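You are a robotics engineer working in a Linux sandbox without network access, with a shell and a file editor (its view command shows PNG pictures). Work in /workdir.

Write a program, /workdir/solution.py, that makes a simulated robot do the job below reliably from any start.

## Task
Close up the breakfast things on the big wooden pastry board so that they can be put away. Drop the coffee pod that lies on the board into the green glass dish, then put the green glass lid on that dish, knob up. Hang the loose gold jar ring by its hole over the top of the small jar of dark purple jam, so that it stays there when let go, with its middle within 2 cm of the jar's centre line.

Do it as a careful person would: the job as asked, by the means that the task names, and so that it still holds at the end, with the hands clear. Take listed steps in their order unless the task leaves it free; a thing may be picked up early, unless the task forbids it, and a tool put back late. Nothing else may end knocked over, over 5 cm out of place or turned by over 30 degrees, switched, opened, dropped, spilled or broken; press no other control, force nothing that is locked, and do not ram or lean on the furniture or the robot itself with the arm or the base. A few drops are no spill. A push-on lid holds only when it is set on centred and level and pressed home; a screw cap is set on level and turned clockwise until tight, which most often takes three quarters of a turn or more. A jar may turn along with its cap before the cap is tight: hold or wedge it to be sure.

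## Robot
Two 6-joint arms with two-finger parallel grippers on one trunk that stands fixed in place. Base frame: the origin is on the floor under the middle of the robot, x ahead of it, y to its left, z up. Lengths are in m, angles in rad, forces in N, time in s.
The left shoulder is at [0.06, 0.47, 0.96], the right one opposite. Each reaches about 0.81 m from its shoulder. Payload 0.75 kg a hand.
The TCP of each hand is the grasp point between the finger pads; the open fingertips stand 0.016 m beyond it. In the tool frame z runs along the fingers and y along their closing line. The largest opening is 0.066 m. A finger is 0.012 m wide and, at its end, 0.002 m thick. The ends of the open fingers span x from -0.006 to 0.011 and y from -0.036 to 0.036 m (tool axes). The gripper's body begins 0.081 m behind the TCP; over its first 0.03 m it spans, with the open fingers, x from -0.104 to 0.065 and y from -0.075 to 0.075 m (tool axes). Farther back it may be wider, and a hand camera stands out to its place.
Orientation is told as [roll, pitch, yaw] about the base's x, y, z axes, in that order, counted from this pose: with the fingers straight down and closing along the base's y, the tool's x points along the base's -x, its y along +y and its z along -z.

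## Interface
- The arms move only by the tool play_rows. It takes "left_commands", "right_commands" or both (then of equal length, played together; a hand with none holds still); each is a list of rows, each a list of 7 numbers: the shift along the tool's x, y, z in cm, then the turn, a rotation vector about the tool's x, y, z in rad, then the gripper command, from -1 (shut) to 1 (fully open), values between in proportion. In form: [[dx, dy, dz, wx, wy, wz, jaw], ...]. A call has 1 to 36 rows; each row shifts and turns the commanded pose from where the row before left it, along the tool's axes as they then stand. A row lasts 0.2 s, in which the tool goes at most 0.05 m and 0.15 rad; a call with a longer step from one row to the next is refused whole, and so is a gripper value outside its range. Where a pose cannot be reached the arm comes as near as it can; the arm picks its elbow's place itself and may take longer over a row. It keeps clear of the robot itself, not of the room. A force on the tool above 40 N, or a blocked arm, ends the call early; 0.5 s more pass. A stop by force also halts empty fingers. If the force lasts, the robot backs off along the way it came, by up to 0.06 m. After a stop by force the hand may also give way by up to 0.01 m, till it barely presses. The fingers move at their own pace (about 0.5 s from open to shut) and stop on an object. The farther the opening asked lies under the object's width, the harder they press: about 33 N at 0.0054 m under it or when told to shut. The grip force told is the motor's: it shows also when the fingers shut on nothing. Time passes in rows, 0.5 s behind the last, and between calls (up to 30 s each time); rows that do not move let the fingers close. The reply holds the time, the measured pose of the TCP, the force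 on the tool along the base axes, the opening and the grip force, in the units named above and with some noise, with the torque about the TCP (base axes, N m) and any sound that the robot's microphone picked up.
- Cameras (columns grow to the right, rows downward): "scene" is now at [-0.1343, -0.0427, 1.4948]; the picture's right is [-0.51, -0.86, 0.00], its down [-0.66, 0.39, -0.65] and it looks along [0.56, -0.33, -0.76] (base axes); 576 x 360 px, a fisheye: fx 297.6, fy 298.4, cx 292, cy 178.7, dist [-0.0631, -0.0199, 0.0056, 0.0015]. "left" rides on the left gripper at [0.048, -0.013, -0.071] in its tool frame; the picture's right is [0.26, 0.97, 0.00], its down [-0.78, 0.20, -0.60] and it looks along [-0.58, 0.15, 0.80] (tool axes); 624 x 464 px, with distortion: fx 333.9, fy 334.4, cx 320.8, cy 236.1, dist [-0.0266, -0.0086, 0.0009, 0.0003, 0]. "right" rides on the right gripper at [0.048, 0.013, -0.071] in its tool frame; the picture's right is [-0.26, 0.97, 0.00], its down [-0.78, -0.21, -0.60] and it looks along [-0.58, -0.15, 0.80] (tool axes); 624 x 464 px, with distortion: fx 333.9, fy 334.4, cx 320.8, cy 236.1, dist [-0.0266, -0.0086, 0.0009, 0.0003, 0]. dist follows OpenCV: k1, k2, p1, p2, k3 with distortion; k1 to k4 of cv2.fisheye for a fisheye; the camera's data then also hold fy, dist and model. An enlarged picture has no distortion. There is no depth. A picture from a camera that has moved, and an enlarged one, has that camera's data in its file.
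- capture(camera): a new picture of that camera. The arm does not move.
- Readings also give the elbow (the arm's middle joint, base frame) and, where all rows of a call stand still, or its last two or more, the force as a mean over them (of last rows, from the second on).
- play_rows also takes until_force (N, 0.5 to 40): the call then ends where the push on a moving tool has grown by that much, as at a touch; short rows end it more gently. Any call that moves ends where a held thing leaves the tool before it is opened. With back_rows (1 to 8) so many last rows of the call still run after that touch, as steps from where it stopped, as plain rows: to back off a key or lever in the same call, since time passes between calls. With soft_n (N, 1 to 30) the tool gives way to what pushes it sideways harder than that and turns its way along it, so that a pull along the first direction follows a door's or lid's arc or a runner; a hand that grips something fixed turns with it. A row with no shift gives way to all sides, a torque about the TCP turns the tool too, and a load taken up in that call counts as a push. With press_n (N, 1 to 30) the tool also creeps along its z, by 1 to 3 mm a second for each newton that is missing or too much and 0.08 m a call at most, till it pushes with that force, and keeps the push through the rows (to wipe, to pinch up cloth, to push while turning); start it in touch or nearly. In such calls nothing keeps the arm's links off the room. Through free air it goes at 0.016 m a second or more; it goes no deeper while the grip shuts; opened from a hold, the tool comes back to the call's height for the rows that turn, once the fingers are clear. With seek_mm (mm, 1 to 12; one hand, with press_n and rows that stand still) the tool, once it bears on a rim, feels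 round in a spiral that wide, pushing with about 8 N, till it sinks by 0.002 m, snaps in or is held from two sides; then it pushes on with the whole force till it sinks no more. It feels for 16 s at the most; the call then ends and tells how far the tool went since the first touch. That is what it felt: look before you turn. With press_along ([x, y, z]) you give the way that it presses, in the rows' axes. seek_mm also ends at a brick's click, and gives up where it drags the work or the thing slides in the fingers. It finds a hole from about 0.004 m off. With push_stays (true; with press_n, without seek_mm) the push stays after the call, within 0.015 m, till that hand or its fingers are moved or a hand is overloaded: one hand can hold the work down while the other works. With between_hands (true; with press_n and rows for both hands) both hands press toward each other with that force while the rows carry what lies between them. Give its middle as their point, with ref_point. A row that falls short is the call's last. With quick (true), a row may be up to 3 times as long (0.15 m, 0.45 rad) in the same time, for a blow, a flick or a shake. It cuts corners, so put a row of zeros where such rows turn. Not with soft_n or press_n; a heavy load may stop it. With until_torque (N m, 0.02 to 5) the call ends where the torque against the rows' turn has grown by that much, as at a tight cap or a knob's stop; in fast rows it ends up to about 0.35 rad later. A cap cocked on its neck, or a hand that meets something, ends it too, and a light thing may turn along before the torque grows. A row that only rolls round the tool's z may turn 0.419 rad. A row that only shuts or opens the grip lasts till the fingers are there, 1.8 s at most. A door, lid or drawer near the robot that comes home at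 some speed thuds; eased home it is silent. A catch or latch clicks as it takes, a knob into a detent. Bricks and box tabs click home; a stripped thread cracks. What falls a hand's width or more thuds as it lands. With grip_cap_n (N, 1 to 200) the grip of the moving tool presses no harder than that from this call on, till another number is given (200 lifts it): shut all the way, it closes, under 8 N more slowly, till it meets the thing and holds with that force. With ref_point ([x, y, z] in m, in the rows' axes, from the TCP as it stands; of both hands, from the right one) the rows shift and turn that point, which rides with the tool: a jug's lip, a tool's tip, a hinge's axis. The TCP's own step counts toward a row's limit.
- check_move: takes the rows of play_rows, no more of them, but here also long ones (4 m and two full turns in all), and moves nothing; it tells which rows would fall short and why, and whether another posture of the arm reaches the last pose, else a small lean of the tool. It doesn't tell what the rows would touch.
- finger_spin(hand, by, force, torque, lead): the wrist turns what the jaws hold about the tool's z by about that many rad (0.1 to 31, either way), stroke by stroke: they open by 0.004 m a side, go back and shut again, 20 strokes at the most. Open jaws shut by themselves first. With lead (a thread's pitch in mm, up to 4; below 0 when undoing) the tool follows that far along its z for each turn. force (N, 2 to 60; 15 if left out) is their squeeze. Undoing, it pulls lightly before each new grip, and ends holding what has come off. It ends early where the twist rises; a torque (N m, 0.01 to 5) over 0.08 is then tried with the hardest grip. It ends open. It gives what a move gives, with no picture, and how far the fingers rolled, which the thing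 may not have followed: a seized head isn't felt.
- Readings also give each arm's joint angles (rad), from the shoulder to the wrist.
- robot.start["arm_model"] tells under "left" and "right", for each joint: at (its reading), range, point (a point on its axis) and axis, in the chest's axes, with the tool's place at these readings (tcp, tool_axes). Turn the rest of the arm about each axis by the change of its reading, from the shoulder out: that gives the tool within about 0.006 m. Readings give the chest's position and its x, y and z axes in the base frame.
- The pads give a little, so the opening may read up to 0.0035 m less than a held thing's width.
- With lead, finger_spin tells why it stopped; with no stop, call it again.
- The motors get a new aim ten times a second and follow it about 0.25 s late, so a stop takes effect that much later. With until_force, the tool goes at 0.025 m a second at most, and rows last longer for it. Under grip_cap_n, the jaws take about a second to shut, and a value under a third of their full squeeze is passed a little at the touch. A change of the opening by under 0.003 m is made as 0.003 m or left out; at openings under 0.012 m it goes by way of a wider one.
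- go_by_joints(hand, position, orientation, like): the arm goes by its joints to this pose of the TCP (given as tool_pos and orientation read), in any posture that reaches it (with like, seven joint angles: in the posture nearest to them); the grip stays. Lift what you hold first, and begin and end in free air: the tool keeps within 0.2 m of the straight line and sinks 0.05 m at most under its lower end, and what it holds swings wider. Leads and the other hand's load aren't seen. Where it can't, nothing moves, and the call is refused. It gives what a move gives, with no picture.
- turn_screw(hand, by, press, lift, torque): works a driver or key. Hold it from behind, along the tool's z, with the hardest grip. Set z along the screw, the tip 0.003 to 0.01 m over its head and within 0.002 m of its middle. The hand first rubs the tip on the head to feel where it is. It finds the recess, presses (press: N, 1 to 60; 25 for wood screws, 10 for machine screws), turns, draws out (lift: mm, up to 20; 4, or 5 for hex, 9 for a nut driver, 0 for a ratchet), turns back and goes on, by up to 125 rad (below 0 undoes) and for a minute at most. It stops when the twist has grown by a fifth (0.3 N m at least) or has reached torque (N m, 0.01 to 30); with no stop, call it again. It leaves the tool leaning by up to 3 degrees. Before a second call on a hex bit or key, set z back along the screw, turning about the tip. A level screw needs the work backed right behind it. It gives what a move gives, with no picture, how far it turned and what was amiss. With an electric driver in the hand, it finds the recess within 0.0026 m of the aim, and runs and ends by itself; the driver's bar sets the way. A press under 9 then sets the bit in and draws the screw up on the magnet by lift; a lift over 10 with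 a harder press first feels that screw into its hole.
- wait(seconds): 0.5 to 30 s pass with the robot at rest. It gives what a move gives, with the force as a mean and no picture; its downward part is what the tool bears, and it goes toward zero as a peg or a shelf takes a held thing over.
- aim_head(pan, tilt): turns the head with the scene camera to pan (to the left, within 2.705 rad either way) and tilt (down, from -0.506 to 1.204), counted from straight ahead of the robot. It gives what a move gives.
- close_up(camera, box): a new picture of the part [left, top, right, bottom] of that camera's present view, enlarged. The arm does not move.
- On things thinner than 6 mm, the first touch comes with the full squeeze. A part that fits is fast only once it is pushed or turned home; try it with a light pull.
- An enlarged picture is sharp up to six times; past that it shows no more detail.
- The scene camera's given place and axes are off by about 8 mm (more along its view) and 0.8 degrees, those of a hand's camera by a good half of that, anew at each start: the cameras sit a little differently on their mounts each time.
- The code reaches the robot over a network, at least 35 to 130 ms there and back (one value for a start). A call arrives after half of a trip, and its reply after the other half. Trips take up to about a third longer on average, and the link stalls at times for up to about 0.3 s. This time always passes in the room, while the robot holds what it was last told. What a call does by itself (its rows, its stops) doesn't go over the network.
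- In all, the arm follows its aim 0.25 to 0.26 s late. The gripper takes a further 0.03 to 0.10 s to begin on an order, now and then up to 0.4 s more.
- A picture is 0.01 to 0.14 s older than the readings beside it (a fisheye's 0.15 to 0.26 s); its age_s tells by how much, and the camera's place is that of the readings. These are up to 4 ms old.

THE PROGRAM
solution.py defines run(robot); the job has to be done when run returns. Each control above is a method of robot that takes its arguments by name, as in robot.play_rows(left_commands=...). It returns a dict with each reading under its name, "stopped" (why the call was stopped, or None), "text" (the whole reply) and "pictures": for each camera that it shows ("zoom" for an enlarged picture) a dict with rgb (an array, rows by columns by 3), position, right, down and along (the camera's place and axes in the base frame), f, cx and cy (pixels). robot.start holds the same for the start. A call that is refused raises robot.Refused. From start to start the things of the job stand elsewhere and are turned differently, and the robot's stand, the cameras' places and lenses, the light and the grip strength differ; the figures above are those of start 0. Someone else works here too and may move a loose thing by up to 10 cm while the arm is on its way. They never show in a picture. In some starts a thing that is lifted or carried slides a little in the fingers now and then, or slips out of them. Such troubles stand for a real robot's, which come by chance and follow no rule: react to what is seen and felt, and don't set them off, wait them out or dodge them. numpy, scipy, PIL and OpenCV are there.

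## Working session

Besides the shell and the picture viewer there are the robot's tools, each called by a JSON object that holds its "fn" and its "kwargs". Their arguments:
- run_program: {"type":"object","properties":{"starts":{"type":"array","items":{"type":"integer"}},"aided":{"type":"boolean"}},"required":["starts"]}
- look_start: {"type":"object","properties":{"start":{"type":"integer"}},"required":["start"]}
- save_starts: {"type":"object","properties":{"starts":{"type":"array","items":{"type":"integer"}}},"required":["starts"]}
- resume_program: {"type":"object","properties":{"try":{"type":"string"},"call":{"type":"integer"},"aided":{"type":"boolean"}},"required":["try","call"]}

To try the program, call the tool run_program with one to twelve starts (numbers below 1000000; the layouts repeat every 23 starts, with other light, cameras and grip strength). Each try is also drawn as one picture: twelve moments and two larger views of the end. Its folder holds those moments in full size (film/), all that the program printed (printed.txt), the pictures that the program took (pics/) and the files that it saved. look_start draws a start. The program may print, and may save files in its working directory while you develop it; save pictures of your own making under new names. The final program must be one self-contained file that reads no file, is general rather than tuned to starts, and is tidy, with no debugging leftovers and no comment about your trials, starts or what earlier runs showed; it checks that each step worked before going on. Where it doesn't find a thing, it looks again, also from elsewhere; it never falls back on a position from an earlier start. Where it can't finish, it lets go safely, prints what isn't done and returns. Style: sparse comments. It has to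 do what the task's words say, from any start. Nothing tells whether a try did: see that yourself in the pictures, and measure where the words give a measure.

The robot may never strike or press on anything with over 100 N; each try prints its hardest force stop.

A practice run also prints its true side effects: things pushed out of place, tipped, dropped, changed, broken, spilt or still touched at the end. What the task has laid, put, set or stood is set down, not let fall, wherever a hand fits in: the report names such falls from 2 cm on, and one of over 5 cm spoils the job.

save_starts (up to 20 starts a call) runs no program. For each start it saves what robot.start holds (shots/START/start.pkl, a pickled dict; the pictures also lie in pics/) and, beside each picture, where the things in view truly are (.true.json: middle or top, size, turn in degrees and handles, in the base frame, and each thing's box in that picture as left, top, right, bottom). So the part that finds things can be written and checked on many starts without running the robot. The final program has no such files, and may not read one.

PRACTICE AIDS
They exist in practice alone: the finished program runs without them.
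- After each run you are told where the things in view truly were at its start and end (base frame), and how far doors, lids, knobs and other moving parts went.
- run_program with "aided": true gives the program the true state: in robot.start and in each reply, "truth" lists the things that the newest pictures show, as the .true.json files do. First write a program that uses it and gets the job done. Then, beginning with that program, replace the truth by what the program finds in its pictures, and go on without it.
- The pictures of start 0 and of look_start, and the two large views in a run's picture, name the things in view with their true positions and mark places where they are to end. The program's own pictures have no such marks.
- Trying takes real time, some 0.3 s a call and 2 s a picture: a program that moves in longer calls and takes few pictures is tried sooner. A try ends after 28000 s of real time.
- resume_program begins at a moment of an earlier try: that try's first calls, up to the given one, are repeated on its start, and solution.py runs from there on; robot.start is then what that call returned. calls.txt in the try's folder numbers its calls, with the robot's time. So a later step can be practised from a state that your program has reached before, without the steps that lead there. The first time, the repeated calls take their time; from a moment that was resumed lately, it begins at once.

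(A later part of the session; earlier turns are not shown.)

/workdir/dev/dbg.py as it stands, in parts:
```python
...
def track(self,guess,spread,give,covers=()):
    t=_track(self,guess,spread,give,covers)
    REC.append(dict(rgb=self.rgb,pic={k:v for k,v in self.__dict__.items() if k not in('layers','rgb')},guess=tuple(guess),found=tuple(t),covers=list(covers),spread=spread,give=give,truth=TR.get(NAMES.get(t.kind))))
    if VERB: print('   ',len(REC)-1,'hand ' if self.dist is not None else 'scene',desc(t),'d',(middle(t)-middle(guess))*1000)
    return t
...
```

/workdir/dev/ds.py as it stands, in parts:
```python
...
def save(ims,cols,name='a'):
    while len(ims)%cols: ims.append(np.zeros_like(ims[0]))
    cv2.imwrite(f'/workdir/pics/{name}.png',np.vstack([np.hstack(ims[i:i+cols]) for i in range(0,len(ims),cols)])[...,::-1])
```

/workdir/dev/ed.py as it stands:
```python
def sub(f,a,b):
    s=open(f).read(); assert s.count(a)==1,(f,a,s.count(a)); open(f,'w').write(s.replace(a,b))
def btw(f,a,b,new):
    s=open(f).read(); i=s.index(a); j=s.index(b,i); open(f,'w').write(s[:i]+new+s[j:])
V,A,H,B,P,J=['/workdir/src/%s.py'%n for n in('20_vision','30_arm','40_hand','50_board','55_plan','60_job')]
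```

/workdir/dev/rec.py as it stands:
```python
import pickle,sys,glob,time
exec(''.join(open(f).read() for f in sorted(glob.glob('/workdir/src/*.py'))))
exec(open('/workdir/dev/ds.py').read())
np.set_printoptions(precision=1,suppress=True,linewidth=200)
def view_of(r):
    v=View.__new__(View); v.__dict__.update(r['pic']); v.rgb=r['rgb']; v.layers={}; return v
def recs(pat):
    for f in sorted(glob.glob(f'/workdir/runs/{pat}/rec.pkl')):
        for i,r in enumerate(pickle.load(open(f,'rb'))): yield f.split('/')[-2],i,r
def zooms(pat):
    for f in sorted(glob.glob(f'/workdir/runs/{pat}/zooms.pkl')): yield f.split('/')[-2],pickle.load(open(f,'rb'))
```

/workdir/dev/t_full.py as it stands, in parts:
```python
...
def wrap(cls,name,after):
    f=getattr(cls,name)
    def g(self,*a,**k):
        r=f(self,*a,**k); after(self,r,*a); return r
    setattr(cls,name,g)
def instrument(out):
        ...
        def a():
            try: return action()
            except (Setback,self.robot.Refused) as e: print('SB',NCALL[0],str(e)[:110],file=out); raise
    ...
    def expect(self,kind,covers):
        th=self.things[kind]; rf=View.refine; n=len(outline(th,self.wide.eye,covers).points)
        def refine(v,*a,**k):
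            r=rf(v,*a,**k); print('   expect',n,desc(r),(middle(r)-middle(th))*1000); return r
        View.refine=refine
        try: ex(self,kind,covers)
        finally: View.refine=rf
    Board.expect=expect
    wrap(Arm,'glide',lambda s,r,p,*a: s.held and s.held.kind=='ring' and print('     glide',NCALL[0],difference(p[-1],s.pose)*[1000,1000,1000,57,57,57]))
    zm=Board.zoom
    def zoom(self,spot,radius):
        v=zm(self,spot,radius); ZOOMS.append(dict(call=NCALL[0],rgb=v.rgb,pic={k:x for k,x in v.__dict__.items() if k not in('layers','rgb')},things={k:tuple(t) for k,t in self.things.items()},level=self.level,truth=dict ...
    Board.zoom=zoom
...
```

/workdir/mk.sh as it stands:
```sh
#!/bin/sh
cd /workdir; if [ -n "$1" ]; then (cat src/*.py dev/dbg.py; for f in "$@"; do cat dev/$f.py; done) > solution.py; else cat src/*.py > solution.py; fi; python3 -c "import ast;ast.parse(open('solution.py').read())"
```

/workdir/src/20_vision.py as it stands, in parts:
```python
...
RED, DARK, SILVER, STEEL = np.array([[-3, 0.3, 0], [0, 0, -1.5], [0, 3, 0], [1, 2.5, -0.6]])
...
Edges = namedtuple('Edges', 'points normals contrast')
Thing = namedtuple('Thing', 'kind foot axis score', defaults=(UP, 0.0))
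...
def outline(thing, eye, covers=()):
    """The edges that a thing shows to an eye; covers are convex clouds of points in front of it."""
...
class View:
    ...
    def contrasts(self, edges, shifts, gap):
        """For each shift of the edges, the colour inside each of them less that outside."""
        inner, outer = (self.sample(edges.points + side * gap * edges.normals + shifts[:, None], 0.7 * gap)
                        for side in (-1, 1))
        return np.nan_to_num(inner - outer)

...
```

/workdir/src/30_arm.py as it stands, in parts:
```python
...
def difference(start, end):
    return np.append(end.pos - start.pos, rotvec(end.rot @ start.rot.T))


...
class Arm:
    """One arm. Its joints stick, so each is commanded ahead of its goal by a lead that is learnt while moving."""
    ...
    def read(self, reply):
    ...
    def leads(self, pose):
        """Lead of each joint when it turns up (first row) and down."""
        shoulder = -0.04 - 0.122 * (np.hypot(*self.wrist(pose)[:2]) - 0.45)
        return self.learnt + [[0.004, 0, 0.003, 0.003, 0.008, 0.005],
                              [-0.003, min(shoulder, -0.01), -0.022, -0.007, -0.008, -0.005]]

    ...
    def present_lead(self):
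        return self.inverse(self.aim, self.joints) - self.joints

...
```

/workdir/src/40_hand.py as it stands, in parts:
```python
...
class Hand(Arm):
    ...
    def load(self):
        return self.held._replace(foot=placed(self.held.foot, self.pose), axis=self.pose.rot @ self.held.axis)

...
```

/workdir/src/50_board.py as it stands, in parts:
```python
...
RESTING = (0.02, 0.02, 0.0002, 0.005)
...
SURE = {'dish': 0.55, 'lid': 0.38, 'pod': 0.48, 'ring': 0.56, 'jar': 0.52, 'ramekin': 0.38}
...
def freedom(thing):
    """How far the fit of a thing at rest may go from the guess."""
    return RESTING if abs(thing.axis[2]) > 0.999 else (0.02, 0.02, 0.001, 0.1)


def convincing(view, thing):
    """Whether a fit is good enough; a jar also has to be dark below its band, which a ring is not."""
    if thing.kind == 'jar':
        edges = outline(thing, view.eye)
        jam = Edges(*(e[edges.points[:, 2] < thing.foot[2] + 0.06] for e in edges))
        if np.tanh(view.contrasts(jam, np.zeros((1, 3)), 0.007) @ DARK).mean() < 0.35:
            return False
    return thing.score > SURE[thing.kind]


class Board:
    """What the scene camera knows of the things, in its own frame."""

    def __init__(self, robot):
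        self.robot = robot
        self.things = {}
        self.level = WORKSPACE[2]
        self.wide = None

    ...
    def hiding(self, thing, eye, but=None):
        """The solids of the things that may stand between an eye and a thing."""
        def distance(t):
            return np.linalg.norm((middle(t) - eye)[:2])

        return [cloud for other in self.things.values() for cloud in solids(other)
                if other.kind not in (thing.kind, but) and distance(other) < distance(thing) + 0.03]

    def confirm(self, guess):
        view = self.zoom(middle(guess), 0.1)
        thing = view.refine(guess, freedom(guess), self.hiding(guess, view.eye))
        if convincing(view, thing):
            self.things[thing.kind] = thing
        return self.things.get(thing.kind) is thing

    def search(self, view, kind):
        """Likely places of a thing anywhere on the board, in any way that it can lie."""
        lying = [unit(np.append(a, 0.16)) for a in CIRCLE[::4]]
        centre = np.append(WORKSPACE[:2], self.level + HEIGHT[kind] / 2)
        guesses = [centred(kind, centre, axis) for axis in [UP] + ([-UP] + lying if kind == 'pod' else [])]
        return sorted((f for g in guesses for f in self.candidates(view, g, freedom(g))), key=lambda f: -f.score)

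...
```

{"fn": "run_program", "kwargs": {"starts": [0,12,19,5,7,11,13,14], "aided": true}}

```text
start 0: the program ran to its end; ended at 181 s after 149 calls; force stops 0; side effects: none; picture: runs/058_start0/film.png
truly, at the start (base frame, m): coffee pod middle [0.485, 0.135, 0.956], turned 0.0 degrees; candy dish middle [0.505, -0.085, 0.967], turned 0.0 degrees; candy dish lid middle [0.505, -0.235, 0.983], turned 0.0 degrees; jar ring middle [0.487, 0.04, 0.942], turned 0.0 degrees; preserve jar middle [0.58, 0.03, 0.98], turned 0.0 degrees
truly, at the end (base frame, m): candy dish middle [0.505, -0.085, 0.967], turned 0.0 degrees; candy dish lid middle [0.502, -0.082, 1.049], turned 37.0 degrees; jar ring middle [0.578, 0.03, 1.004], turned -37.0 degrees; preserve jar middle [0.577, 0.03, 0.98], turned 6.0 degrees
truly, parts that move: island top drawer slides from 0 (shut) to 410 (open) mm: 0 at the start, 0 to 0 on the way, 0 at the end
-1,-2,14|1 e -0,-0,13.9|0  0,-3,-8|1 e -2,-0,-8.1|2  True w1.4
END [ 1.  0. 24.] 0 | [-7.  4. 38.] 45 0.40 / [-0.  0. 24.] 1 0.81
Done.

start 12: the program ran to its end; ended at 181 s after 162 calls; force stops 0; side effects: none; picture: runs/058_start12/film.png
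truly, at the start (base frame, m): coffee pod middle [0.555, 0.226, 0.956], turned 0.0 degrees; candy dish middle [0.575, 0.006, 0.967], turned 0.0 degrees; candy dish lid middle [0.575, -0.144, 0.983], turned 0.0 degrees; jar ring middle [0.557, 0.131, 0.942], turned 0.0 degrees; preserve jar middle [0.65, 0.121, 0.98], turned 0.0 degrees
truly, at the end (base frame, m): candy dish middle [0.575, 0.006, 0.967], turned 0.0 degrees; candy dish lid middle [0.576, 0.003, 1.049], turned -3.0 degrees; jar ring middle [0.649, 0.122, 1.004], turned 29.0 degrees; preserve jar middle [0.647, 0.121, 0.98], turned -1.0 degrees
truly, parts that move: island top drawer slides from 0 (shut) to 410 (open) mm: 0 at the start, 0 to 0 on the way, 0 at the end
0,-1,13|1 e 1,-0,12.2|1  2,-1,-6|2 e -1,-0,-5.4|2  True w1.7
END [ 2.  1. 24.] 0 | [-6.  4. 38.] 45 0.35 / [ 0.  0. 24.] 2 0.83
Done.

start 19: the program ran to its end; ended at 206 s after 172 calls; force stops 0; side effects: none; picture: runs/058_start19/film.png
truly, at the start (base frame, m): coffee pod middle [0.555, 0.159, 0.956], turned 0.0 degrees; candy dish middle [0.575, -0.061, 0.967], turned 0.0 degrees; candy dish lid middle [0.575, -0.211, 0.983], turned 0.0 degrees; jar ring middle [0.557, 0.064, 0.942], turned 0.0 degrees; preserve jar middle [0.65, 0.054, 0.98], turned 0.0 degrees
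truly, at the end (base frame, m): candy dish middle [0.575, -0.061, 0.967], turned 0.0 degrees; candy dish lid middle [0.568, -0.058, 1.049], turned 13.0 degrees; jar ring middle [0.663, 0.057, 1.024], turned -26.0 degrees; preserve jar middle [0.664, 0.044, 0.98], turned -6.0 degrees
truly, parts that move: island top drawer slides from 0 (shut) to 410 (open) mm: 0 at the start, 0 to 0 on the way, 0 at the end
3,1,12|2 e 3,2,11.3|1  -2,-2,0|1 e 3,-1,-0.7|1  False w1.4
-1,-2,10|4 e -2,-1,9.7|4  SB 160 the left arm was stopped: stopped in row 31 (left hand): the held thing left the tool; the commanded pose is n
END [-1. 13. 44.] 39 | [-2. 14. 43.] 43 0.75 / [ 2.  6. 29.] 2 0.33
Done.

start 5: the program ran to its end; ended at 191 s after 168 calls; force stops 0; side effects: none; picture: runs/058_start5/film.png
truly, at the start (base frame, m): coffee pod middle [0.38, 0.185, 0.956], turned 0.0 degrees; candy dish middle [0.4, -0.035, 0.967], turned 0.0 degrees; candy dish lid middle [0.4, -0.185, 0.983], turned 0.0 degrees; jar ring middle [0.382, 0.09, 0.942], turned 0.0 degrees; preserve jar middle [0.475, 0.08, 0.98], turned 0.0 degrees; ramekin middle [0.47, 0.195, 0.957], turned 0.0 degrees
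truly, at the end (base frame, m): candy dish middle [0.4, -0.035, 0.967], turned 0.0 degrees; candy dish lid middle [0.4, -0.036, 1.049], turned 41.0 degrees; jar ring middle [0.47, 0.075, 1.004], turned 21.0 degrees; preserve jar middle [0.468, 0.074, 0.98], turned -7.0 degrees; ramekin middle [0.47, 0.195, 0.957], turned 0.0 degrees
truly, parts that move: island top drawer slides from 0 (shut) to 410 (open) mm: 0 at the start, 0 to 0 on the way, 0 at the end
SB 65 the lid has been moved
0,-2,11|1 e 0,-1,11.3|0  1,-2,-6|0 e -0,1,-6.6|1  True w1.8
END [ 2.  1. 24.] 0 | [-7.  4. 38.] 46 0.42 / [-0. -0. 24.] 1 0.81
Done.

start 7: the program ran to its end; ended at 173 s after 148 calls; force stops 0; side effects: none; picture: runs/058_start7/film.png
truly, at the start (base frame, m): coffee pod middle [0.394, 0.135, 0.956], turned 0.0 degrees; candy dish middle [0.414, -0.085, 0.967], turned 0.0 degrees; candy dish lid middle [0.414, -0.235, 0.983], turned 0.0 degrees; jar ring middle [0.396, 0.04, 0.942], turned 0.0 degrees; preserve jar middle [0.489, 0.03, 0.98], turned 0.0 degrees; ramekin middle [0.484, 0.145, 0.957], turned 0.0 degrees
truly, at the end (base frame, m): candy dish middle [0.414, -0.085, 0.967], turned 0.0 degrees; candy dish lid middle [0.411, -0.081, 1.049], turned 35.0 degrees; jar ring middle [0.491, 0.032, 1.004], turned 17.0 degrees; preserve jar middle [0.489, 0.031, 0.98], turned 4.0 degrees; ramekin middle [0.484, 0.145, 0.957], turned 0.0 degrees
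truly, parts that move: island top drawer slides from 0 (shut) to 410 (open) mm: 0 at the start, 0 to 0 on the way, 0 at the end
1,0,11|2 e -0,-0,12.0|2  0,0,-6|0 e 1,1,-5.5|2  True w1.5
END [ 2.  1. 24.] 0 | [-7.  5. 38.] 45 0.45 / [-0.  1. 24.] 0 0.83
Done.

start 11: the program ran to its end; ended at 229 s after 229 calls; force stops 0; side effects: none; picture: runs/058_start11/film.png
truly, at the start (base frame, m): coffee pod middle [0.489, 0.185, 0.956], turned 0.0 degrees; candy dish middle [0.509, -0.035, 0.967], turned 0.0 degrees; candy dish lid middle [0.509, -0.185, 0.983], turned 0.0 degrees; jar ring middle [0.491, 0.09, 0.942], turned 0.0 degrees; preserve jar middle [0.584, 0.08, 0.98], turned 0.0 degrees; ramekin middle [0.579, 0.195, 0.957], turned 0.0 degrees
truly, at the end (base frame, m): candy dish middle [0.509, -0.035, 0.967], turned 0.0 degrees; candy dish lid middle [0.503, -0.036, 1.049], turned 32.0 degrees; jar ring middle [0.492, 0.089, 0.942], turned -6.0 degrees; preserve jar middle [0.645, 0.003, 0.98], turned -1.0 degrees; ramekin middle [0.579, 0.195, 0.957], turned 0.0 degrees
truly, parts that move: island top drawer slides from 0 (shut) to 410 (open) mm: 0 at the start, 0 to 0 on the way, 0 at the end
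SB 130 the jar cannot be seen from the side
SB 135 the jar has been moved
END [-153.   86.  -38.] 0 | [  2. -11.  38.] 45 0.04 / [-1.  4. 23.] 0 0.02
SB 167 the jar was not found
END [-153.   86.  -38.] 0 | [  2. -11.  38.] 45 0.03 / [-2.  2. 21.] 0 0.02
SB 182 the jar was not found
END [-153.   86.  -38.] 0 | [  2. -11.  38.] 45 0.04 / [-0.  4. 24.] 0 0.02
SB 197 the jar was not found
END [-153.   86.  -38.] 0 | [  2. -11.  38.] 45 0.04 / [-0.  4. 24.] 0 0.02
SB 212 the jar was not found
END [-153.   86.  -38.] 0 | [  2. -11.  38.] 45 0.04 / [-1.  4. 23.] 0 0.02
SB 227 the jar was not found
END [-153.   86.  -38.] 0 | [  2. -11.  38.] 45 0.04 / [-0.  4. 24.] 0 0.02
Not done: ring onto jar

start 13: the program ran to its end; ended at 229 s after 175 calls; force stops 0; side effects: none; picture: runs/058_start13/film.png
truly, at the start (base frame, m): coffee pod middle [0.474, 0.185, 0.956], turned 0.0 degrees; candy dish middle [0.494, -0.035, 0.967], turned 0.0 degrees; candy dish lid middle [0.494, -0.185, 0.983], turned 0.0 degrees; jar ring middle [0.476, 0.09, 0.942], turned 0.0 degrees; preserve jar middle [0.569, 0.08, 0.98], turned 0.0 degrees; ramekin middle [0.564, 0.195, 0.957], turned 0.0 degrees
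truly, at the end (base frame, m): candy dish middle [0.494, -0.035, 0.967], turned 0.0 degrees; candy dish lid middle [0.487, -0.035, 1.049], turned 27.0 degrees; jar ring middle [0.571, 0.084, 1.004], turned -31.0 degrees; preserve jar middle [0.568, 0.084, 0.98], turned -2.0 degrees; ramekin middle [0.564, 0.195, 0.957], turned 0.0 degrees
truly, parts that move: island top drawer slides from 0 (shut) to 410 (open) mm: 0 at the start, 0 to 0 on the way, 0 at the end
-1,-3,16|1 e -0,-0,14.4|2  0,-3,1|2 e 2,2,-0.6|1  False w1.5
1,-3,15|2 e 1,-1,13.6|2  1,-2,-7|0 e -0,2,-7.5|1  True w1.5
END [ 3.  0. 24.] 0 | [-6.  5. 39.] 45 0.37 / [ 0.  0. 24.] 1 0.80
Done.

start 14: the program ran to its end; ended at 177 s after 152 calls; force stops 0; side effects: none; picture: runs/058_start14/film.png
truly, at the start (base frame, m): coffee pod middle [0.495, 0.185, 0.956], turned 0.0 degrees; candy dish middle [0.515, -0.035, 0.967], turned 0.0 degrees; candy dish lid middle [0.515, -0.185, 0.983], turned 0.0 degrees; jar ring middle [0.497, 0.09, 0.942], turned 0.0 degrees; preserve jar middle [0.59, 0.08, 0.98], turned 0.0 degrees; ramekin middle [0.585, 0.195, 0.957], turned 0.0 degrees
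truly, at the end (base frame, m): candy dish middle [0.515, -0.035, 0.967], turned 0.0 degrees; candy dish lid middle [0.508, -0.031, 1.049], turned 19.0 degrees; jar ring middle [0.594, 0.082, 1.004], turned -35.0 degrees; preserve jar middle [0.593, 0.083, 0.98], turned 7.0 degrees; ramekin middle [0.585, 0.195, 0.957], turned 0.0 degrees
truly, parts that move: island top drawer slides from 0 (shut) to 410 (open) mm: 0 at the start, 0 to 0 on the way, 0 at the end
-2,-2,13|1 e -1,1,10.3|1  -1,-2,-6|1 e 3,4,-7.0|2  True w1.5
END [ 1. -1. 24.] 0 | [-6.  5. 38.] 45 0.39 / [ 0.  1. 24.] 1 0.81
Done.
```

```bash
cd /workdir; ls runs/058_start11/pics | tail -30; grep -v '^ *F ' runs/058_start11/log.txt | sed -n '/PICK ring/,$p' | cut -c1-170 | head -40;  grep -v '^ *F ' runs/058_start19/log.txt | sed -n '/PICK ring/,$p' | cut -c1-170 | head -70
```

```text
236_left.json
236_left.png
239_right.json
239_right.png
241_zoom.json
241_zoom.png
243_zoom.json
243_zoom.png
244_zoom.json
244_zoom.png
245_zoom.json
245_zoom.png
246_zoom.json
246_zoom.png
247_zoom.json
247_zoom.png
248_zoom.json
248_zoom.png
249_zoom.json
249_zoom.png
250_zoom.json
250_zoom.png
252_left.json
252_left.png
256_right.json
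256_right.png
258_zoom.json
258_zoom.png
259_zoom.json
259_zoom.png
PICK ring 106
   expect 77 ring mid=[472.5  91.3 961.2] ax=[-0.2 -0. ] sc=0.67 err=[-18.5   1.3  19.2] ttilt=0 [-0.  -0.1  0. ]
    19 hand  ring mid=[489.   88.2 938.4] ax=[-4.3  0.4] sc=0.70 err=[-2.  -1.8 -3.6] ttilt=0 d [-6.3 -1.4  3.2]
    20 hand  ring mid=[487.2  87.8 938.3] ax=[ 0.1 -0.1] sc=0.66 err=[-3.8 -2.2 -3.7] ttilt=0 d [ 2.7 -0.8  2.9]
    21 hand  ring mid=[488.8  88.5 940.4] ax=[ 0.1 -0. ] sc=0.71 err=[-2.2 -1.5 -1.6] ttilt=0 d [1.5 0.8 2. ]
     glide 124 [ 0.2 -1.2 -0.2 -0.2  0.1 -0.2]
    22 hand  ring mid=[489.6  93.2 962.2] ax=[ 3.9 -1.5] sc=0.92 err=[-2.4  0.2 -0.8] ttilt=1 d [1.5 1.  1.8]
  w left [ 51.6 -22.3] 0.0015 held [ 11.1 -30.3   9.8] bias [ 15.1  -2.9 -21.8] lean [-3.   5.7  0.1]
    23 scene jar mid=[566.6  81.4 997.2] ax=[0.8 0.4] sc=0.33 err=[-78.4  78.4  17.2] ttilt=0 d [-0.4  0.3 -2. ]
Setback: the jar cannot be seen from the side
     glide 131 [-0.4  0.4 -2.   0.3  0.1 -0.3]
     glide 132 [ 0.5 -0.6 -0.9  0.2 -0.  -0.4]
    24 hand  ring mid=[ 582.4   76.8 1065.1] ax=[-0.2  0.4] sc=0.80 err=[-2.6 -1.2 -3.9] ttilt=3 d [-0.1 -0.8 -0.3]
    25 scene ring mid=[ 567.9   80.4 1086.2] ax=[-3.8  1. ] sc=0.68 err=[-17.1   2.4  17.2] ttilt=3 d [ 0.6  0.7 -0.7]
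   expect 91 jar mid=[576.8  78.4 999.2] ax=[-0.  -0.1] sc=0.03 err=[-68.2  75.4  19.2] ttilt=0 [ 9.7 -2.7  0. ]
Setback: the jar has been moved
     glide 136 [1.4 0.7 0.2 0.  0.2 0.1]
     glide 137 [-2.6 -0.9 -0.8  0.2 -0.  -0. ]
     glide 138 [-2.3 -0.9 -0.7 -0.   0.2 -0.4]
     glide 139 [-0.1  1.2 -2.5  0.2  0.2 -0.2]
     glide 140 [ 1.3  0.7  2.5 -0.3 -0.1  0.2]
     glide 141 [-0.3  0.   0.2 -0.   0.1  0.4]
     glide 142 [-0.1 -1.6  2.7 -0.2 -0.2 -0.1]
LETGO 143 ring ring [ 52. -22.] [-153.   85.  -38.] 0 0.0015
END [-153.   86.  -38.] 0 | [  2. -11.  38.] 45 0.04 / [-1.  4. 23.] 0 0.02
Setback: the jar was not found
END [-153.   86.  -38.] 0 | [  2. -11.  38.] 45 0.03 / [-2.  2. 21.] 0 0.02
Setback: the jar was not found
END [-153.   86.  -38.] 0 | [  2. -11.  38.] 45 0.04 / [-0.  4. 24.] 0 0.02
Setback: the jar was not found
END [-153.   86.  -38.] 0 | [  2. -11.  38.] 45 0.04 / [-0.  4. 24.] 0 0.02
Setback: the jar was not found
END [-153.   86.  -38.] 0 | [  2. -11.  38.] 45 0.04 / [-1.  4. 23.] 0 0.02
Setback: the jar was not found
END [-153.   86.  -38.] 0 | [  2. -11.  38.] 45 0.04 / [-0.  4. 24.] 0 0.02
Not done: ring onto jar
PICK ring 99
   expect 62 ring mid=[564.   52.1 940. ] ax=[-0.2  0. ] sc=0.67 err=[  7.  -11.9  -2. ] ttilt=0 [ 0.3 -0.3  0. ]
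    19 hand  ring mid=[562.8  74.  940.4] ax=[ 0.2 -0.8] sc=0.78 err=[ 5.8 10.  -1.6] ttilt=0 d [-4.3  9.4  1.8]
    20 hand  ring mid=[562.7  71.9 941. ] ax=[0.1 0.3] sc=0.81 err=[ 5.7  7.9 -1. ] ttilt=0 d [-0.3 -1.3 -0.2]
    21 hand  ring mid=[562.5  71.8 940.7] ax=[0.  0.2] sc=0.90 err=[ 5.5  7.8 -1.3] ttilt=0 d [-0.3 -0.3 -0.1]
     glide 111 [-0.4  0.5 -1.   0.   0.1 -0.2]
    22 hand  ring mid=[562.7  77.3 960.4] ax=[-0.1  0.3] sc=0.89 err=[ 5.7  8.3 -1.6] ttilt=0 d [1.5 0.  0.7]
  w left [ 58.1 -19. ] 0.0014 held [ 14.3 -31.1   9.2] bias [-1.  19.6  0.7] lean [-0.8 -0.9 -0. ]
    23 scene jar mid=[657.6  34.7 980.6] ax=[-0.9 -2.6] sc=0.74 err=[  7.6 -19.3   0.6] ttilt=0 d [-1.5 -7.2  2.7]
    24 scene jar mid=[658.9  41.2 978.2] ax=[-0.2 -0.2] sc=0.73 err=[  8.9 -12.8  -1.8] ttilt=0 d [-0.1 -0.7  0.2]
     glide 119 [-0.2  1.2 -0.6  0.3  0.4  0.2]
     glide 120 [-0.3  1.4  1.1  0.2  0.2  0.1]
    25 hand  ring mid=[ 644.9   69.7 1068. ] ax=[-3.5  2.6] sc=0.92 err=[ 1.9  3.7 -2. ] ttilt=4 d [-0.1 -0.7 -0.8]
    26 scene ring mid=[ 645.6   54.2 1067. ] ax=[-8.7  3. ] sc=0.61 err=[  2.6 -11.8  -3. ] ttilt=4 d [-0.4  4.1 -0.2]
   expect 87 jar mid=[659.1  41.9 977.9] ax=[-0.2  0. ] sc=0.71 err=[  9.1 -12.1  -2.1] ttilt=0 [ 0.  0. -0.]
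    27 scene ring mid=[ 644.5   53.9 1067.3] ax=[-8.8  3.2] sc=0.61 err=[  1.5 -12.1  -2.7] ttilt=4 d [-1.1 -0.2  0.3]
    28 scene ring mid=[ 651.3   63.3 1063.9] ax=[-4.   0.8] sc=0.68 err=[ 8.3 -2.7 -6.1] ttilt=4 d [ 6.4  9.4 -3.2]
     glide 126 [ 0.8  2.5 -1.2  0.2 -0.4  0.4]
    29 scene ring mid=[ 661.2   44.4 1044.3] ax=[1.3 0.9] sc=0.73 err=[  6.2 -11.6  -1.7] ttilt=2 d [1.2 0.1 1.8]
    30 scene ring mid=[ 662.1   42.7 1043.5] ax=[ 1.5 -0.2] sc=0.63 err=[  7.1 -13.3  -2.5] ttilt=2 d [ 1.1 -1.7 -0.7]
     glide 129 [-0.9  0.9  0.1  0.   0.2  0. ]
     glide 131 [ 1.  -0.6  9.2 -0.  -0.4  0.1]
     glide 133 [3.3 3.3 0.  0.2 0.3 0.2]
     glide 135 [ 3.7  3.1  0.7 -0.3  0.   0.5]
     glide 137 [ 0.8  0.   8.   0.5  0.2 -0.1]
    31 scene ring mid=[ 659.7   41.2 1033.1] ax=[0.5 0.3] sc=0.76 err=[  5.7 -10.8  -0.9] ttilt=1 d [-1.4 -0.3 -1.5]
    32 scene ring mid=[ 661.4   39.3 1031.1] ax=[0.  0.9] sc=0.74 err=[  7.4 -12.7  -2.9] ttilt=1 d [ 1.4 -1.9 -2. ]
     glide 141 [-5.2  2.9 15.1 -0.7 -1.3 -0.3]
    33 hand  ring mid=[ 650.8   59.4 1077.8] ax=[-2.8  1.6] sc=0.90 err=[ 0.8  4.4 -2.2] ttilt=2 d [ 0.4  0.2 -3. ]
    34 scene ring mid=[ 662.5   43.7 1075.1] ax=[-2.3  1.5] sc=0.77 err=[ 12.5 -11.3  -5.9] ttilt=2 d [ 5.3 -0.1  1.9]
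    35 scene ring mid=[ 659.1   52.7 1075.5] ax=[-2.   0.4] sc=0.73 err=[ 9.1 -2.3 -5.5] ttilt=2 d [-2.3  9.1 -0.2]
     glide 146 [ -1.   -0.2 -12.3   0.    0.7   0.2]
     glide 147 [-2.4  1.6 16.8 -0.9 -1.5  0.1]
     glide 148 [-2.7  1.4 11.7 -0.6 -0.8  0. ]
     glide 149 [-3.   1.3  8.3 -0.5 -0.4 -0.1]
     glide 150 [-1.4  0.8 -0.1  0.1 -0.  -0.1]
    36 scene ring mid=[ 660.5   40.6 1043.5] ax=[-3.3  1.5] sc=0.74 err=[  5.5 -11.4  -0.5] ttilt=4 d [-1.6 -1.1 -0.3]
    37 scene ring mid=[ 660.9   40.4 1040.9] ax=[-3.7  1.5] sc=0.66 err=[  5.9 -11.6  -3.1] ttilt=4 d [-0.5 -0.3 -2.2]
     glide 153 [-9.   6.3 -5.7  0.   0.1 -0.1]
     glide 154 [-12.8  10.1  -8.   -0.2  -0.2   0.4]
     glide 155 [-14.6   9.2   8.   -0.3  -0.4   0.2]
     glide 156 [-12.9   8.6  -8.6   0.3  -0.4   0. ]
     glide 157 [-11.3   7.1  -0.4   0.1  -0.3   0. ]
     glide 159 [  5.8   3.8 -11.6  -1.9  -3.    1. ]
  !! 160 play_rows stopped in row 31 (left hand): the held thing left the tool; the commanded pose is now the
Setback: the left arm was stopped: stopped in row 31 (left hand): the held thing left the tool; the commanded pose is now the measured one
LETGO 161 ring ring [ 58. -35.] [-1. 13. 44.] 39 0.0
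END [-1. 13. 44.] 39 | [-2. 14. 43.] 43 0.75 / [ 2.  6. 29.] 2 0.33
Done.
```

View /workdir/runs/058_start11/film.png

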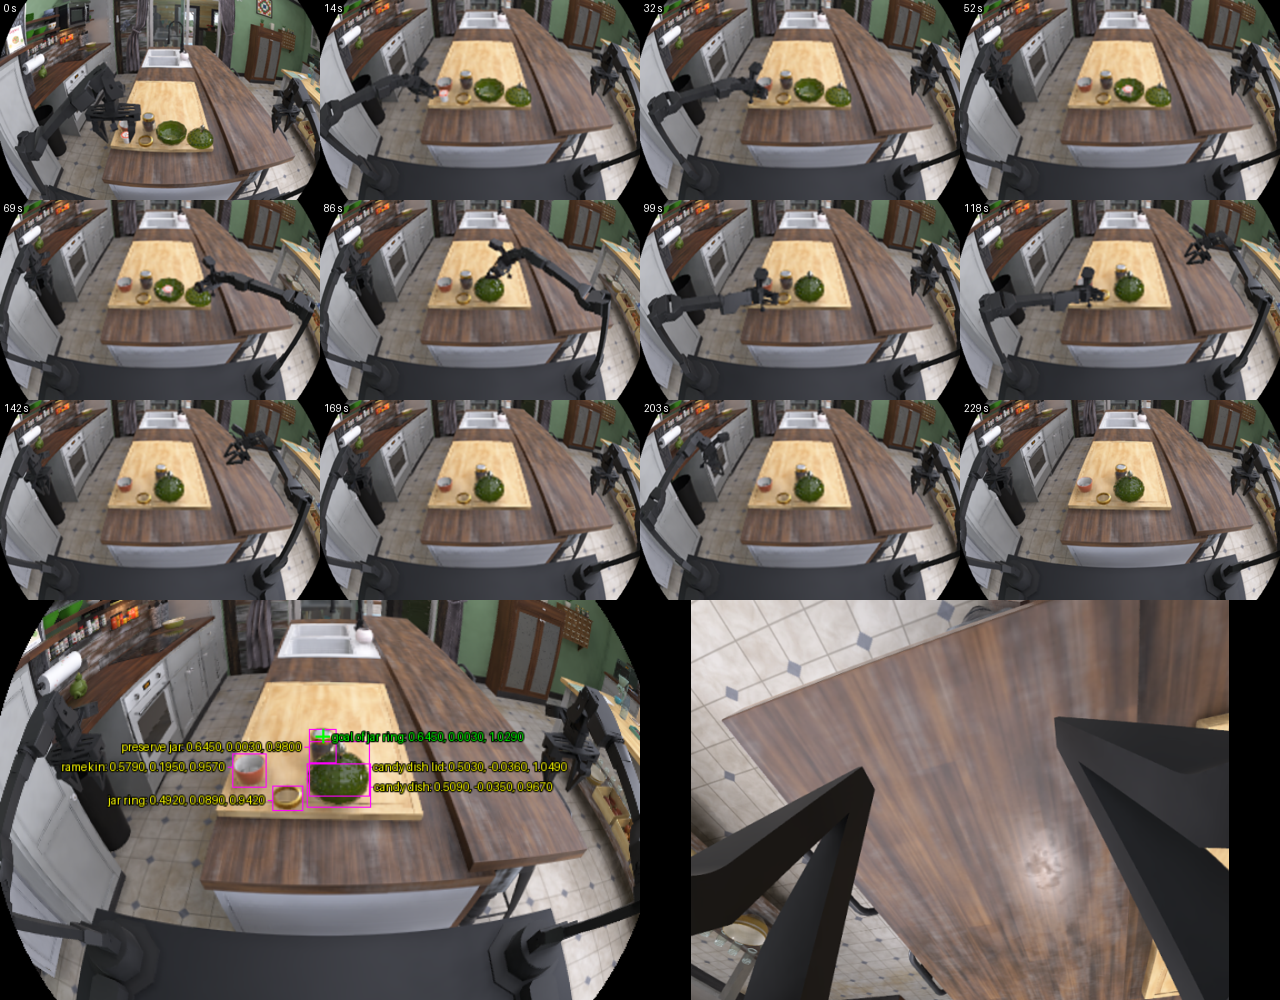

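```bash
cd /workdir; python3 - <<'EOF'
from PIL import Image
d='runs/058_start11/pics/'
ims=[Image.open(d+n).convert('RGB') for n in('245_zoom.png','246_zoom.png','252_left.png','256_right.png')]
print([i.size for i in ims])
W=Image.new('RGB',(1280,960))
for k,i in enumerate(ims):
    i.thumbnail((640,480)); W.paste(i,(640*(k%2),480*(k//2)))
W.save('pics/a.png')
EOF
sed -n 120,165p runs/058_start19/calls.txt | cut -c1-150; ls runs/058_start19
```

```text
[(576, 576), (576, 576), (624, 464), (624, 464)]
120 110.2 s play_rows
121 110.3 s capture
122 110.4 s close_up
123 110.6 s close_up
124 110.7 s close_up
125 110.8 s close_up
126 112.2 s play_rows
127 112.3 s close_up
128 112.4 s close_up
129 113.4 s play_rows
130 121.2 s play_rows
131 122.8 s play_rows
132 130.6 s play_rows
133 133.1 s play_rows
134 141.0 s play_rows
135 142.4 s play_rows
136 150.2 s play_rows
137 151.2 s play_rows
138 151.9 s play_rows
139 152.0 s close_up
140 152.1 s close_up
141 155.1 s play_rows
142 155.2 s capture
143 155.3 s close_up
144 155.4 s close_up
145 155.6 s close_up
146 157.2 s play_rows
147 158.6 s play_rows
148 159.8 s play_rows
149 160.9 s play_rows
150 161.9 s play_rows
151 161.9 s close_up
152 162.1 s close_up
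153 163.1 s play_rows
154 164.3 s play_rows
155 165.5 s play_rows
156 166.7 s play_rows
157 167.8 s play_rows
158 175.6 s play_rows
159 178.8 s play_rows
160 186.2 s play_rows
161 186.2 s close_up
162 188.1 s play_rows
163 190.5 s play_rows
164 195.3 s play_rows
165 196.1 s go_by_joints
calls.txt
film
film.png
log.txt
pics
printed.txt
rec.pkl
solution.py
zooms.pkl
```

View /workdir/pics/a.png

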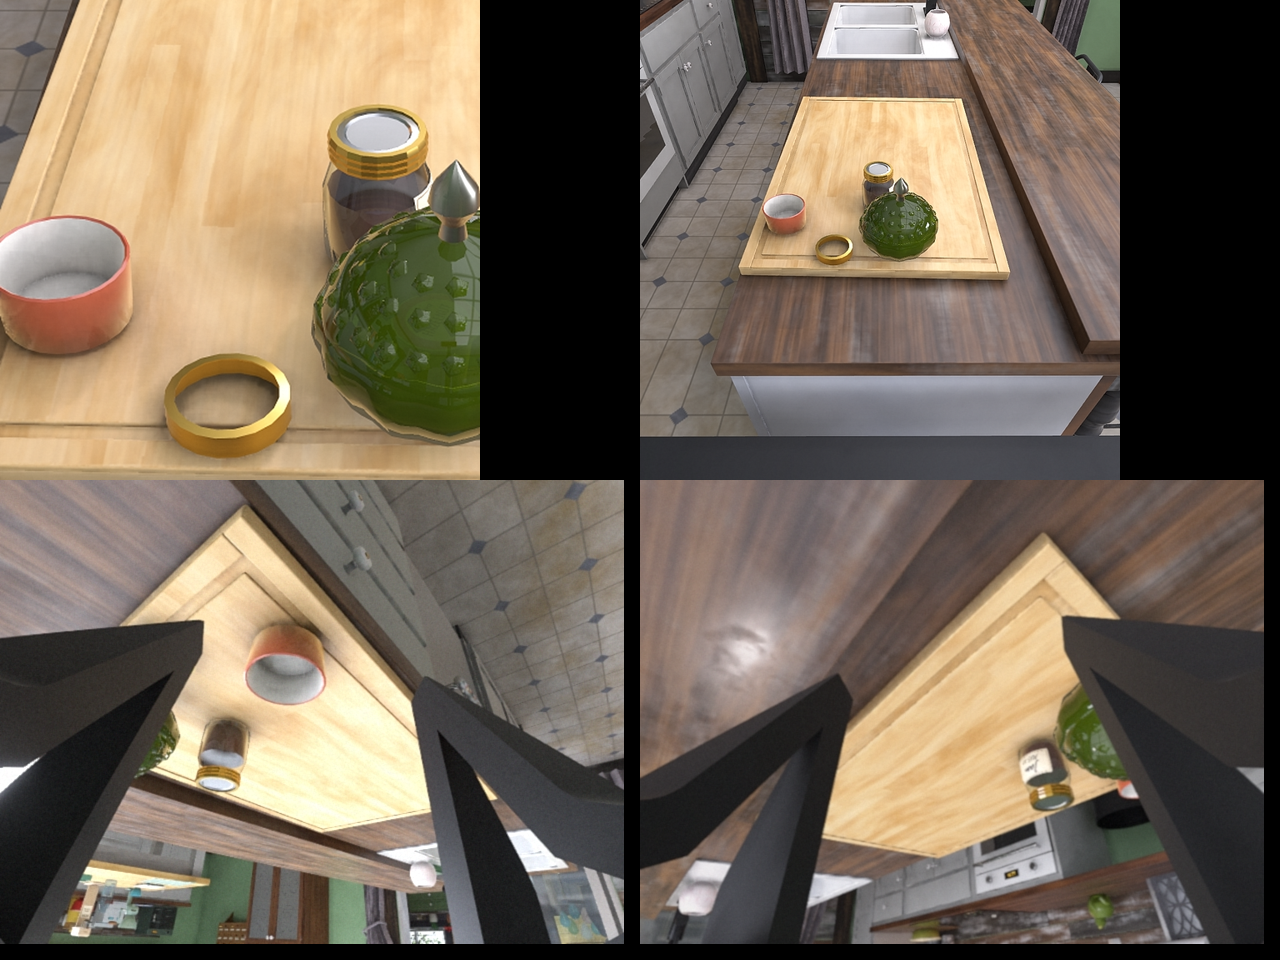

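```bash
cd /workdir; ls dev; cat dev/v12.py; cat runs/058_start11/pics/252_left.json; cat > dev/lib.py <<'EOF'
import sys,glob,json,pickle
from PIL import Image
exec(''.join(open(f).read() for f in sorted(glob.glob('/workdir/src/*.py'))))
np.set_printoptions(precision=1,suppress=True,linewidth=200)
def picview(path):
    d=json.load(open(path+'.json')); d['rgb']=np.array(Image.open(path+'.png').convert('RGB')); return View(d)
def recview(z):
    v=View.__new__(View); v.__dict__.update(z['pic']); v.rgb=z['rgb']; v.layers={}; return v
def desc(t): return f"{t.kind} foot={t.foot*1000} ax={t.axis[:2]*57.3} sc={t.score:.2f}"
EOF
cat > /tmp/t.py <<'EOF'
exec(open('/workdir/dev/lib.py').read())
Z=pickle.load(open('/workdir/runs/058_start11/zooms.pkl','rb'))
z=Z[-3]; print([q['call'] for q in Z[-20:]])
b=Board(None); b.things={k:Thing(*t) for k,t in z['things'].items()}; b.level=z['level']
for t in b.things.values(): print(desc(t))
d='/workdir/runs/058_start11/pics/'
for n in('246_zoom','252_left','256_right'):
    v=picview(d+n); print(n)
    for g in b.search(v,'jar')[:4]: print('  ',desc(g),convincing(v,g))
for q in Z[-8:]:
    v=recview(q); t=Thing('jar',np.array([0.628,0.004,b.level]))
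    r=v.refine(t,RESTING,b.hiding(t,v.eye)); print(q['call'],desc(r),convincing(v,r))
EOF
python3 /tmp/t.py
```

```text
a1.py
a2.py
count.txt
dbg.py
ds.py
ed.py
f1.py
f2.py
f3.py
f4.py
f5.py
f6.py
f7.py
f8.py
fit.pkl
g.py
ins.json
lib0.py
m1.py
m2.py
m3.py
mont.py
mount.pkl
mount2.pkl
mount3.pkl
p1.py
peek.py
pre.py
rec.py
rel.sh
t_all.py
t_cr.py
t_data.py
t_full.py
t_grip.py
t_ins.py
t_j1.py
t_j2.py
t_jam.py
t_lid.py
t_lid2.py
t_move.py
t_r1.py
t_ring.py
t_ring2.py
t_ring3.py
t_s2.py
t_s3.py
t_s4.py
t_s5.py
t_s6.py
t_s7.py
t_s8.py
t_sb.py
t_seat.py
t_x1.py
t_x2.py
t_x3.py
trials.txt
v1.py
v10.py
v11.py
v12.py
v2.py
v3.py
v4.py
v5.py
v6.py
v7.py
v8.py
v9.py
vis0.py
exec(open('/workdir/dev/rec.py').read())
ims=[]; W=int(sys.argv[2]); C=int(sys.argv[1])
for a in sys.argv[3:]:
    pat,ix=a.split(':'); R=[r for _,_,r in recs(pat)]
    for i in ix.split(','):
        r=R[int(i)]; v=view_of(r); t=Thing(*r['found']); im=np.ascontiguousarray(r['rgb']).copy()
        for p in v.project(outline(t,v.eye,r['covers']).points): cv2.circle(im,tuple(int(x) for x in p),2,(0,255,255),-1)
        if v.axes[1,2]>0: im=im[::-1,::-1]
        im=cv2.resize(im,(W,W),interpolation=cv2.INTER_AREA); cv2.putText(im,f'{pat} {i} {t.score:.2f}',(3,14),0,0.45,(0,255,255)); ims.append(im)
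while len(ims)%C: ims.append(ims[0]*0)
cv2.imwrite('/workdir/pics/a.png',np.vstack([np.hstack(ims[i:i+C]) for i in range(0,len(ims),C)])[...,::-1])
{"position": [0.3957, 0.3978, 1.2004], "right": [0.6816, 0.7312, 0.0267], "down": [0.4015, -0.4043, 0.8218], "along": [0.6117, -0.5494, -0.5692], "f": 333.9, "cx": 320.8, "cy": 236.1, "fy": 334.4, "dist": [-0.0266, -0.0086, 0.0009, 0.0003, 0], "model": "radial", "age_s": 0.024}[198, 199, 200, 201, 202, 203, 204, 205, 206, 213, 214, 215, 216, 217, 218, 219, 220, 221, 228, 229]
dish foot=[491.9 -33.1 953.2] ax=[ 0.1 -0.2] sc=0.81
jar foot=[567.1  81.1 953.2] ax=[-0.  -0.1] sc=0.75
ramekin foot=[563.7 196.8 953.2] ax=[-0.3  0. ] sc=0.65
lid foot=[ 487.9  -35.2 1016.6] ax=[ 0.2 -0.1] sc=0.69
246_zoom
   jar foot=[629.    4.6 953.2] ax=[0. 0.] sc=0.36 False
   jar foot=[386.1  78.9 953.2] ax=[-0.  0.] sc=0.29 False
   jar foot=[408.9 -31.6 953.2] ax=[-0.  0.] sc=0.21 False
   jar foot=[570.2 -11.  953.2] ax=[-0. -0.] sc=0.12 False
252_left
   jar foot=[581.2  56.1 953.2] ax=[ 0. -0.] sc=0.21 False
   jar foot=[595.   68.8 953.2] ax=[ 0. -0.] sc=0.12 False
   jar foot=[458.4 130.  953.2] ax=[0. 0.] sc=0.11 False
   jar foot=[555.  123.8 953.2] ax=[-0. -0.] sc=0.10 False
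256_right
   jar foot=[627.3 -11.9 953.2] ax=[-0. -0.] sc=0.25 False
   jar foot=[607.4  -2.6 953.2] ax=[0. 0.] sc=0.14 False
   jar foot=[ 473.2 -147.5  953.2] ax=[-0. -0.] sc=0.13 False
   jar foot=[667.1 285.7 953.2] ax=[-0. -0.] sc=0.08 False
216 jar foot=[628.7   4.8 953.2] ax=[-0. -0.] sc=0.81 False
217 jar foot=[629.1   4.7 953.2] ax=[0. 0.] sc=0.40 False
218 jar foot=[628.7   4.9 953.2] ax=[-0. -0.] sc=0.81 False
219 jar foot=[628.    4.  953.2] ax=[0. 0.] sc=0.00 False
220 jar foot=[628.    4.  953.2] ax=[0. 0.] sc=0.00 False
221 jar foot=[628.7   5.  953.2] ax=[-0. -0.] sc=0.81 False
228 jar foot=[628.7   4.8 953.2] ax=[-0. -0.] sc=0.81 False
229 jar foot=[628.9   5.1 953.2] ax=[-0.  -0.1] sc=0.81 False
```

```bash
cd /workdir; cat > /tmp/e2.py <<'EOF'
exec(open('/workdir/dev/ed.py').read())
btw(B,"def convincing(","class Board",'''def convincing(view, thing, covers=()):
    """Whether a fit is good enough; a jar also has to be dark below its band, which a ring is not."""
    if thing.kind == 'jar':
        edges = outline(thing, view.eye, covers)
        jam = Edges(*(e[edges.points[:, 2] < thing.foot[2] + 0.06] for e in edges))
        if len(jam.points) > 12 and np.tanh(view.contrasts(jam, np.zeros((1, 3)), 0.007) @ DARK).mean() < 0.35:
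            return False
    return thing.score > SURE[thing.kind]


''')
sub(B,"""        thing = view.refine(guess, freedom(guess), self.hiding(guess, view.eye))
        if convincing(view, thing):""","""        covers = self.hiding(guess, view.eye)
        thing = view.refine(guess, freedom(guess), covers)
        if convincing(view, thing, covers):""")
sub('/workdir/dev/t_full.py',"""    wrap(Arm,'glide',lambda s,r,p,*a: s.held and s.held.kind=='ring' and print('     glide',NCALL[0],difference(p[-1],s.pose)*[1000,1000,1000,57,57,57]))
""","""    trc=Arm.trace
    def trace(s,p,stride,learn,fine):
        j=s.joints; trc(s,p,stride,learn,fine)
        if s.held and s.held.kind=='ring': print('     glide',NCALL[0],difference(p[-1],s.pose)[:3]*1000,'dj',(s.joints-j)[1:5]*1000,'lead',s.present_lead()[1:5]*1000,'L',s.leads(s.pose)[:,1:3].T.ravel()*1000,'el %.2f'%s.joints[2])
    Arm.trace=trace
""")
EOF
python3 /tmp/e2.py; ./mk.sh t_full; cat > /tmp/t.py <<'EOF'
exec(open('/workdir/dev/lib.py').read())
Z=pickle.load(open('/workdir/runs/058_start11/zooms.pkl','rb'))
z=Z[-3]
b=Board(None); b.things={k:Thing(*t) for k,t in z['things'].items()}; b.level=z['level']
d='/workdir/runs/058_start11/pics/'
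import time
for n in('252_left','256_right'):
    v=picview(d+n); print(n); v.eye=v.eye+[-0.015,0,0.02]
    for kind in ('jar','ramekin','ring'):
      t0=time.time()
      for g in b.search(v,kind)[:3]:
        f=v.track(g,0.04,(0.03,0.03,0.03,0.05)); print('  ',desc(g),'->',desc(f),convincing(v,f))
      print(time.time()-t0)
for q in Z[-8:]:
    v=recview(q); t=Thing('jar',np.array([0.628,0.004,b.level])); c=b.hiding(t,v.eye)
    r=v.refine(t,RESTING,c); e=outline(r,v.eye,c); jam=Edges(*(x[e.points[:,2]<r.foot[2]+0.06] for x in e)); print(q['call'],desc(r),convincing(v,r,c),len(jam.points),np.tanh(v.contrasts(jam, np.zeros((1, 3)), 0.007) @ DARK).mean())
EOF
python3 /tmp/t.py
```

```text
252_left
   jar foot=[587.6  23.1 953.2] ax=[-0. -0.] sc=0.27 -> jar foot=[613.7 -14.9 931.6] ax=[-0.5 -1.4] sc=0.35 False
   jar foot=[552.6  91.4 953.2] ax=[ 0. -0.] sc=0.14 -> jar foot=[558.1  84.1 948.3] ax=[-0.6 -0.2] sc=0.14 False
   jar foot=[604.3  33.1 953.2] ax=[ 0. -0.] sc=0.11 -> jar foot=[615.6  -9.1 933.1] ax=[-2.1 -3. ] sc=0.33 False
0.8764026165008545
   ramekin foot=[549.2 197.2 953.2] ax=[0. 0.] sc=0.19 -> ramekin foot=[558.2 189.8 941. ] ax=[-0.5 -0.8] sc=0.26 False
   ramekin foot=[644.9 -80.4 953.2] ax=[-0.  0.] sc=0.05 -> ramekin foot=[645.4 -84.2 951.3] ax=[-0.3  0.7] sc=0.06 False
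   ramekin foot=[599.4  -2.9 953.2] ax=[-0.  0.] sc=0.05 -> ramekin foot=[599.3  -3.  953.9] ax=[0.1 1.3] sc=0.05 False
0.6181797981262207
   ring foot=[ 670.1 -122.8  953.2] ax=[-0. -0.] sc=0.35 -> ring foot=[ 661.9 -103.9  962.6] ax=[-1.3 -1.2] sc=0.37 False
   ring foot=[712.4 -73.1 953.2] ax=[-0.  0.] sc=0.08 -> ring foot=[647.3 -78.3 980.4] ax=[-3.6  4.4] sc=0.36 False
0.6049013137817383
256_right
   jar foot=[636.1  34.5 953.2] ax=[-0.1 -0. ] sc=0.26 -> jar foot=[637.   35.1 954.9] ax=[-1.8 -2.3] sc=0.29 False
   jar foot=[555.8  46.  953.2] ax=[-0. -0.] sc=0.12 -> jar foot=[554.8  43.3 954.4] ax=[-0.1 -0.7] sc=0.12 False
   jar foot=[597.   50.4 953.2] ax=[-0.  0.] sc=0.11 -> jar foot=[628.9  18.8 960.2] ax=[-1.5  0.1] sc=0.30 False
0.8589413166046143
   ramekin foot=[601.2 319.6 953.2] ax=[ 0. -0.] sc=0.05 -> ramekin foot=[600.9 318.7 953.2] ax=[ 0.2 -0. ] sc=0.05 False
   ramekin foot=[650.3 243.4 953.2] ax=[-0. -0.] sc=0.05 -> ramekin foot=[650.9 245.1 952.9] ax=[-0.2 -0.2] sc=0.05 False
   ramekin foot=[649.3  38.5 953.2] ax=[0. 0.] sc=0.04 -> ramekin foot=[653.7  50.7 946. ] ax=[1.5 1.2] sc=0.05 False
0.6156105995178223
   ring foot=[732.  189.4 953.2] ax=[0. 0.] sc=0.18 -> ring foot=[740.9 202.1 945. ] ax=[1.2 2.9] sc=0.19 False
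   ring foot=[561.   14.3 953.2] ax=[-0. -0.] sc=0.15 -> ring foot=[565.7  29.6 942.9] ax=[-1.2  0.2] sc=0.16 False
0.5995345115661621
216 jar foot=[628.7   4.8 953.2] ax=[-0. -0.] sc=0.81 True 11 0.5472364616771285
217 jar foot=[629.1   4.7 953.2] ax=[0. 0.] sc=0.40 False 11 0.5518672257291253
218 jar foot=[628.7   4.9 953.2] ax=[-0. -0.] sc=0.81 True 11 0.5457226109442158
219 jar foot=[628.    4.  953.2] ax=[0. 0.] sc=0.00 False 11 0.12509695358699685
220 jar foot=[628.    4.  953.2] ax=[0. 0.] sc=0.00 False 11 0.3032862303717226
221 jar foot=[628.7   5.  953.2] ax=[-0. -0.] sc=0.81 True 11 0.5476916742202363
228 jar foot=[628.7   4.8 953.2] ax=[-0. -0.] sc=0.81 True 11 0.5464710865506295
229 jar foot=[628.9   5.1 953.2] ax=[-0.  -0.1] sc=0.81 True 11 0.5472363044074225
```

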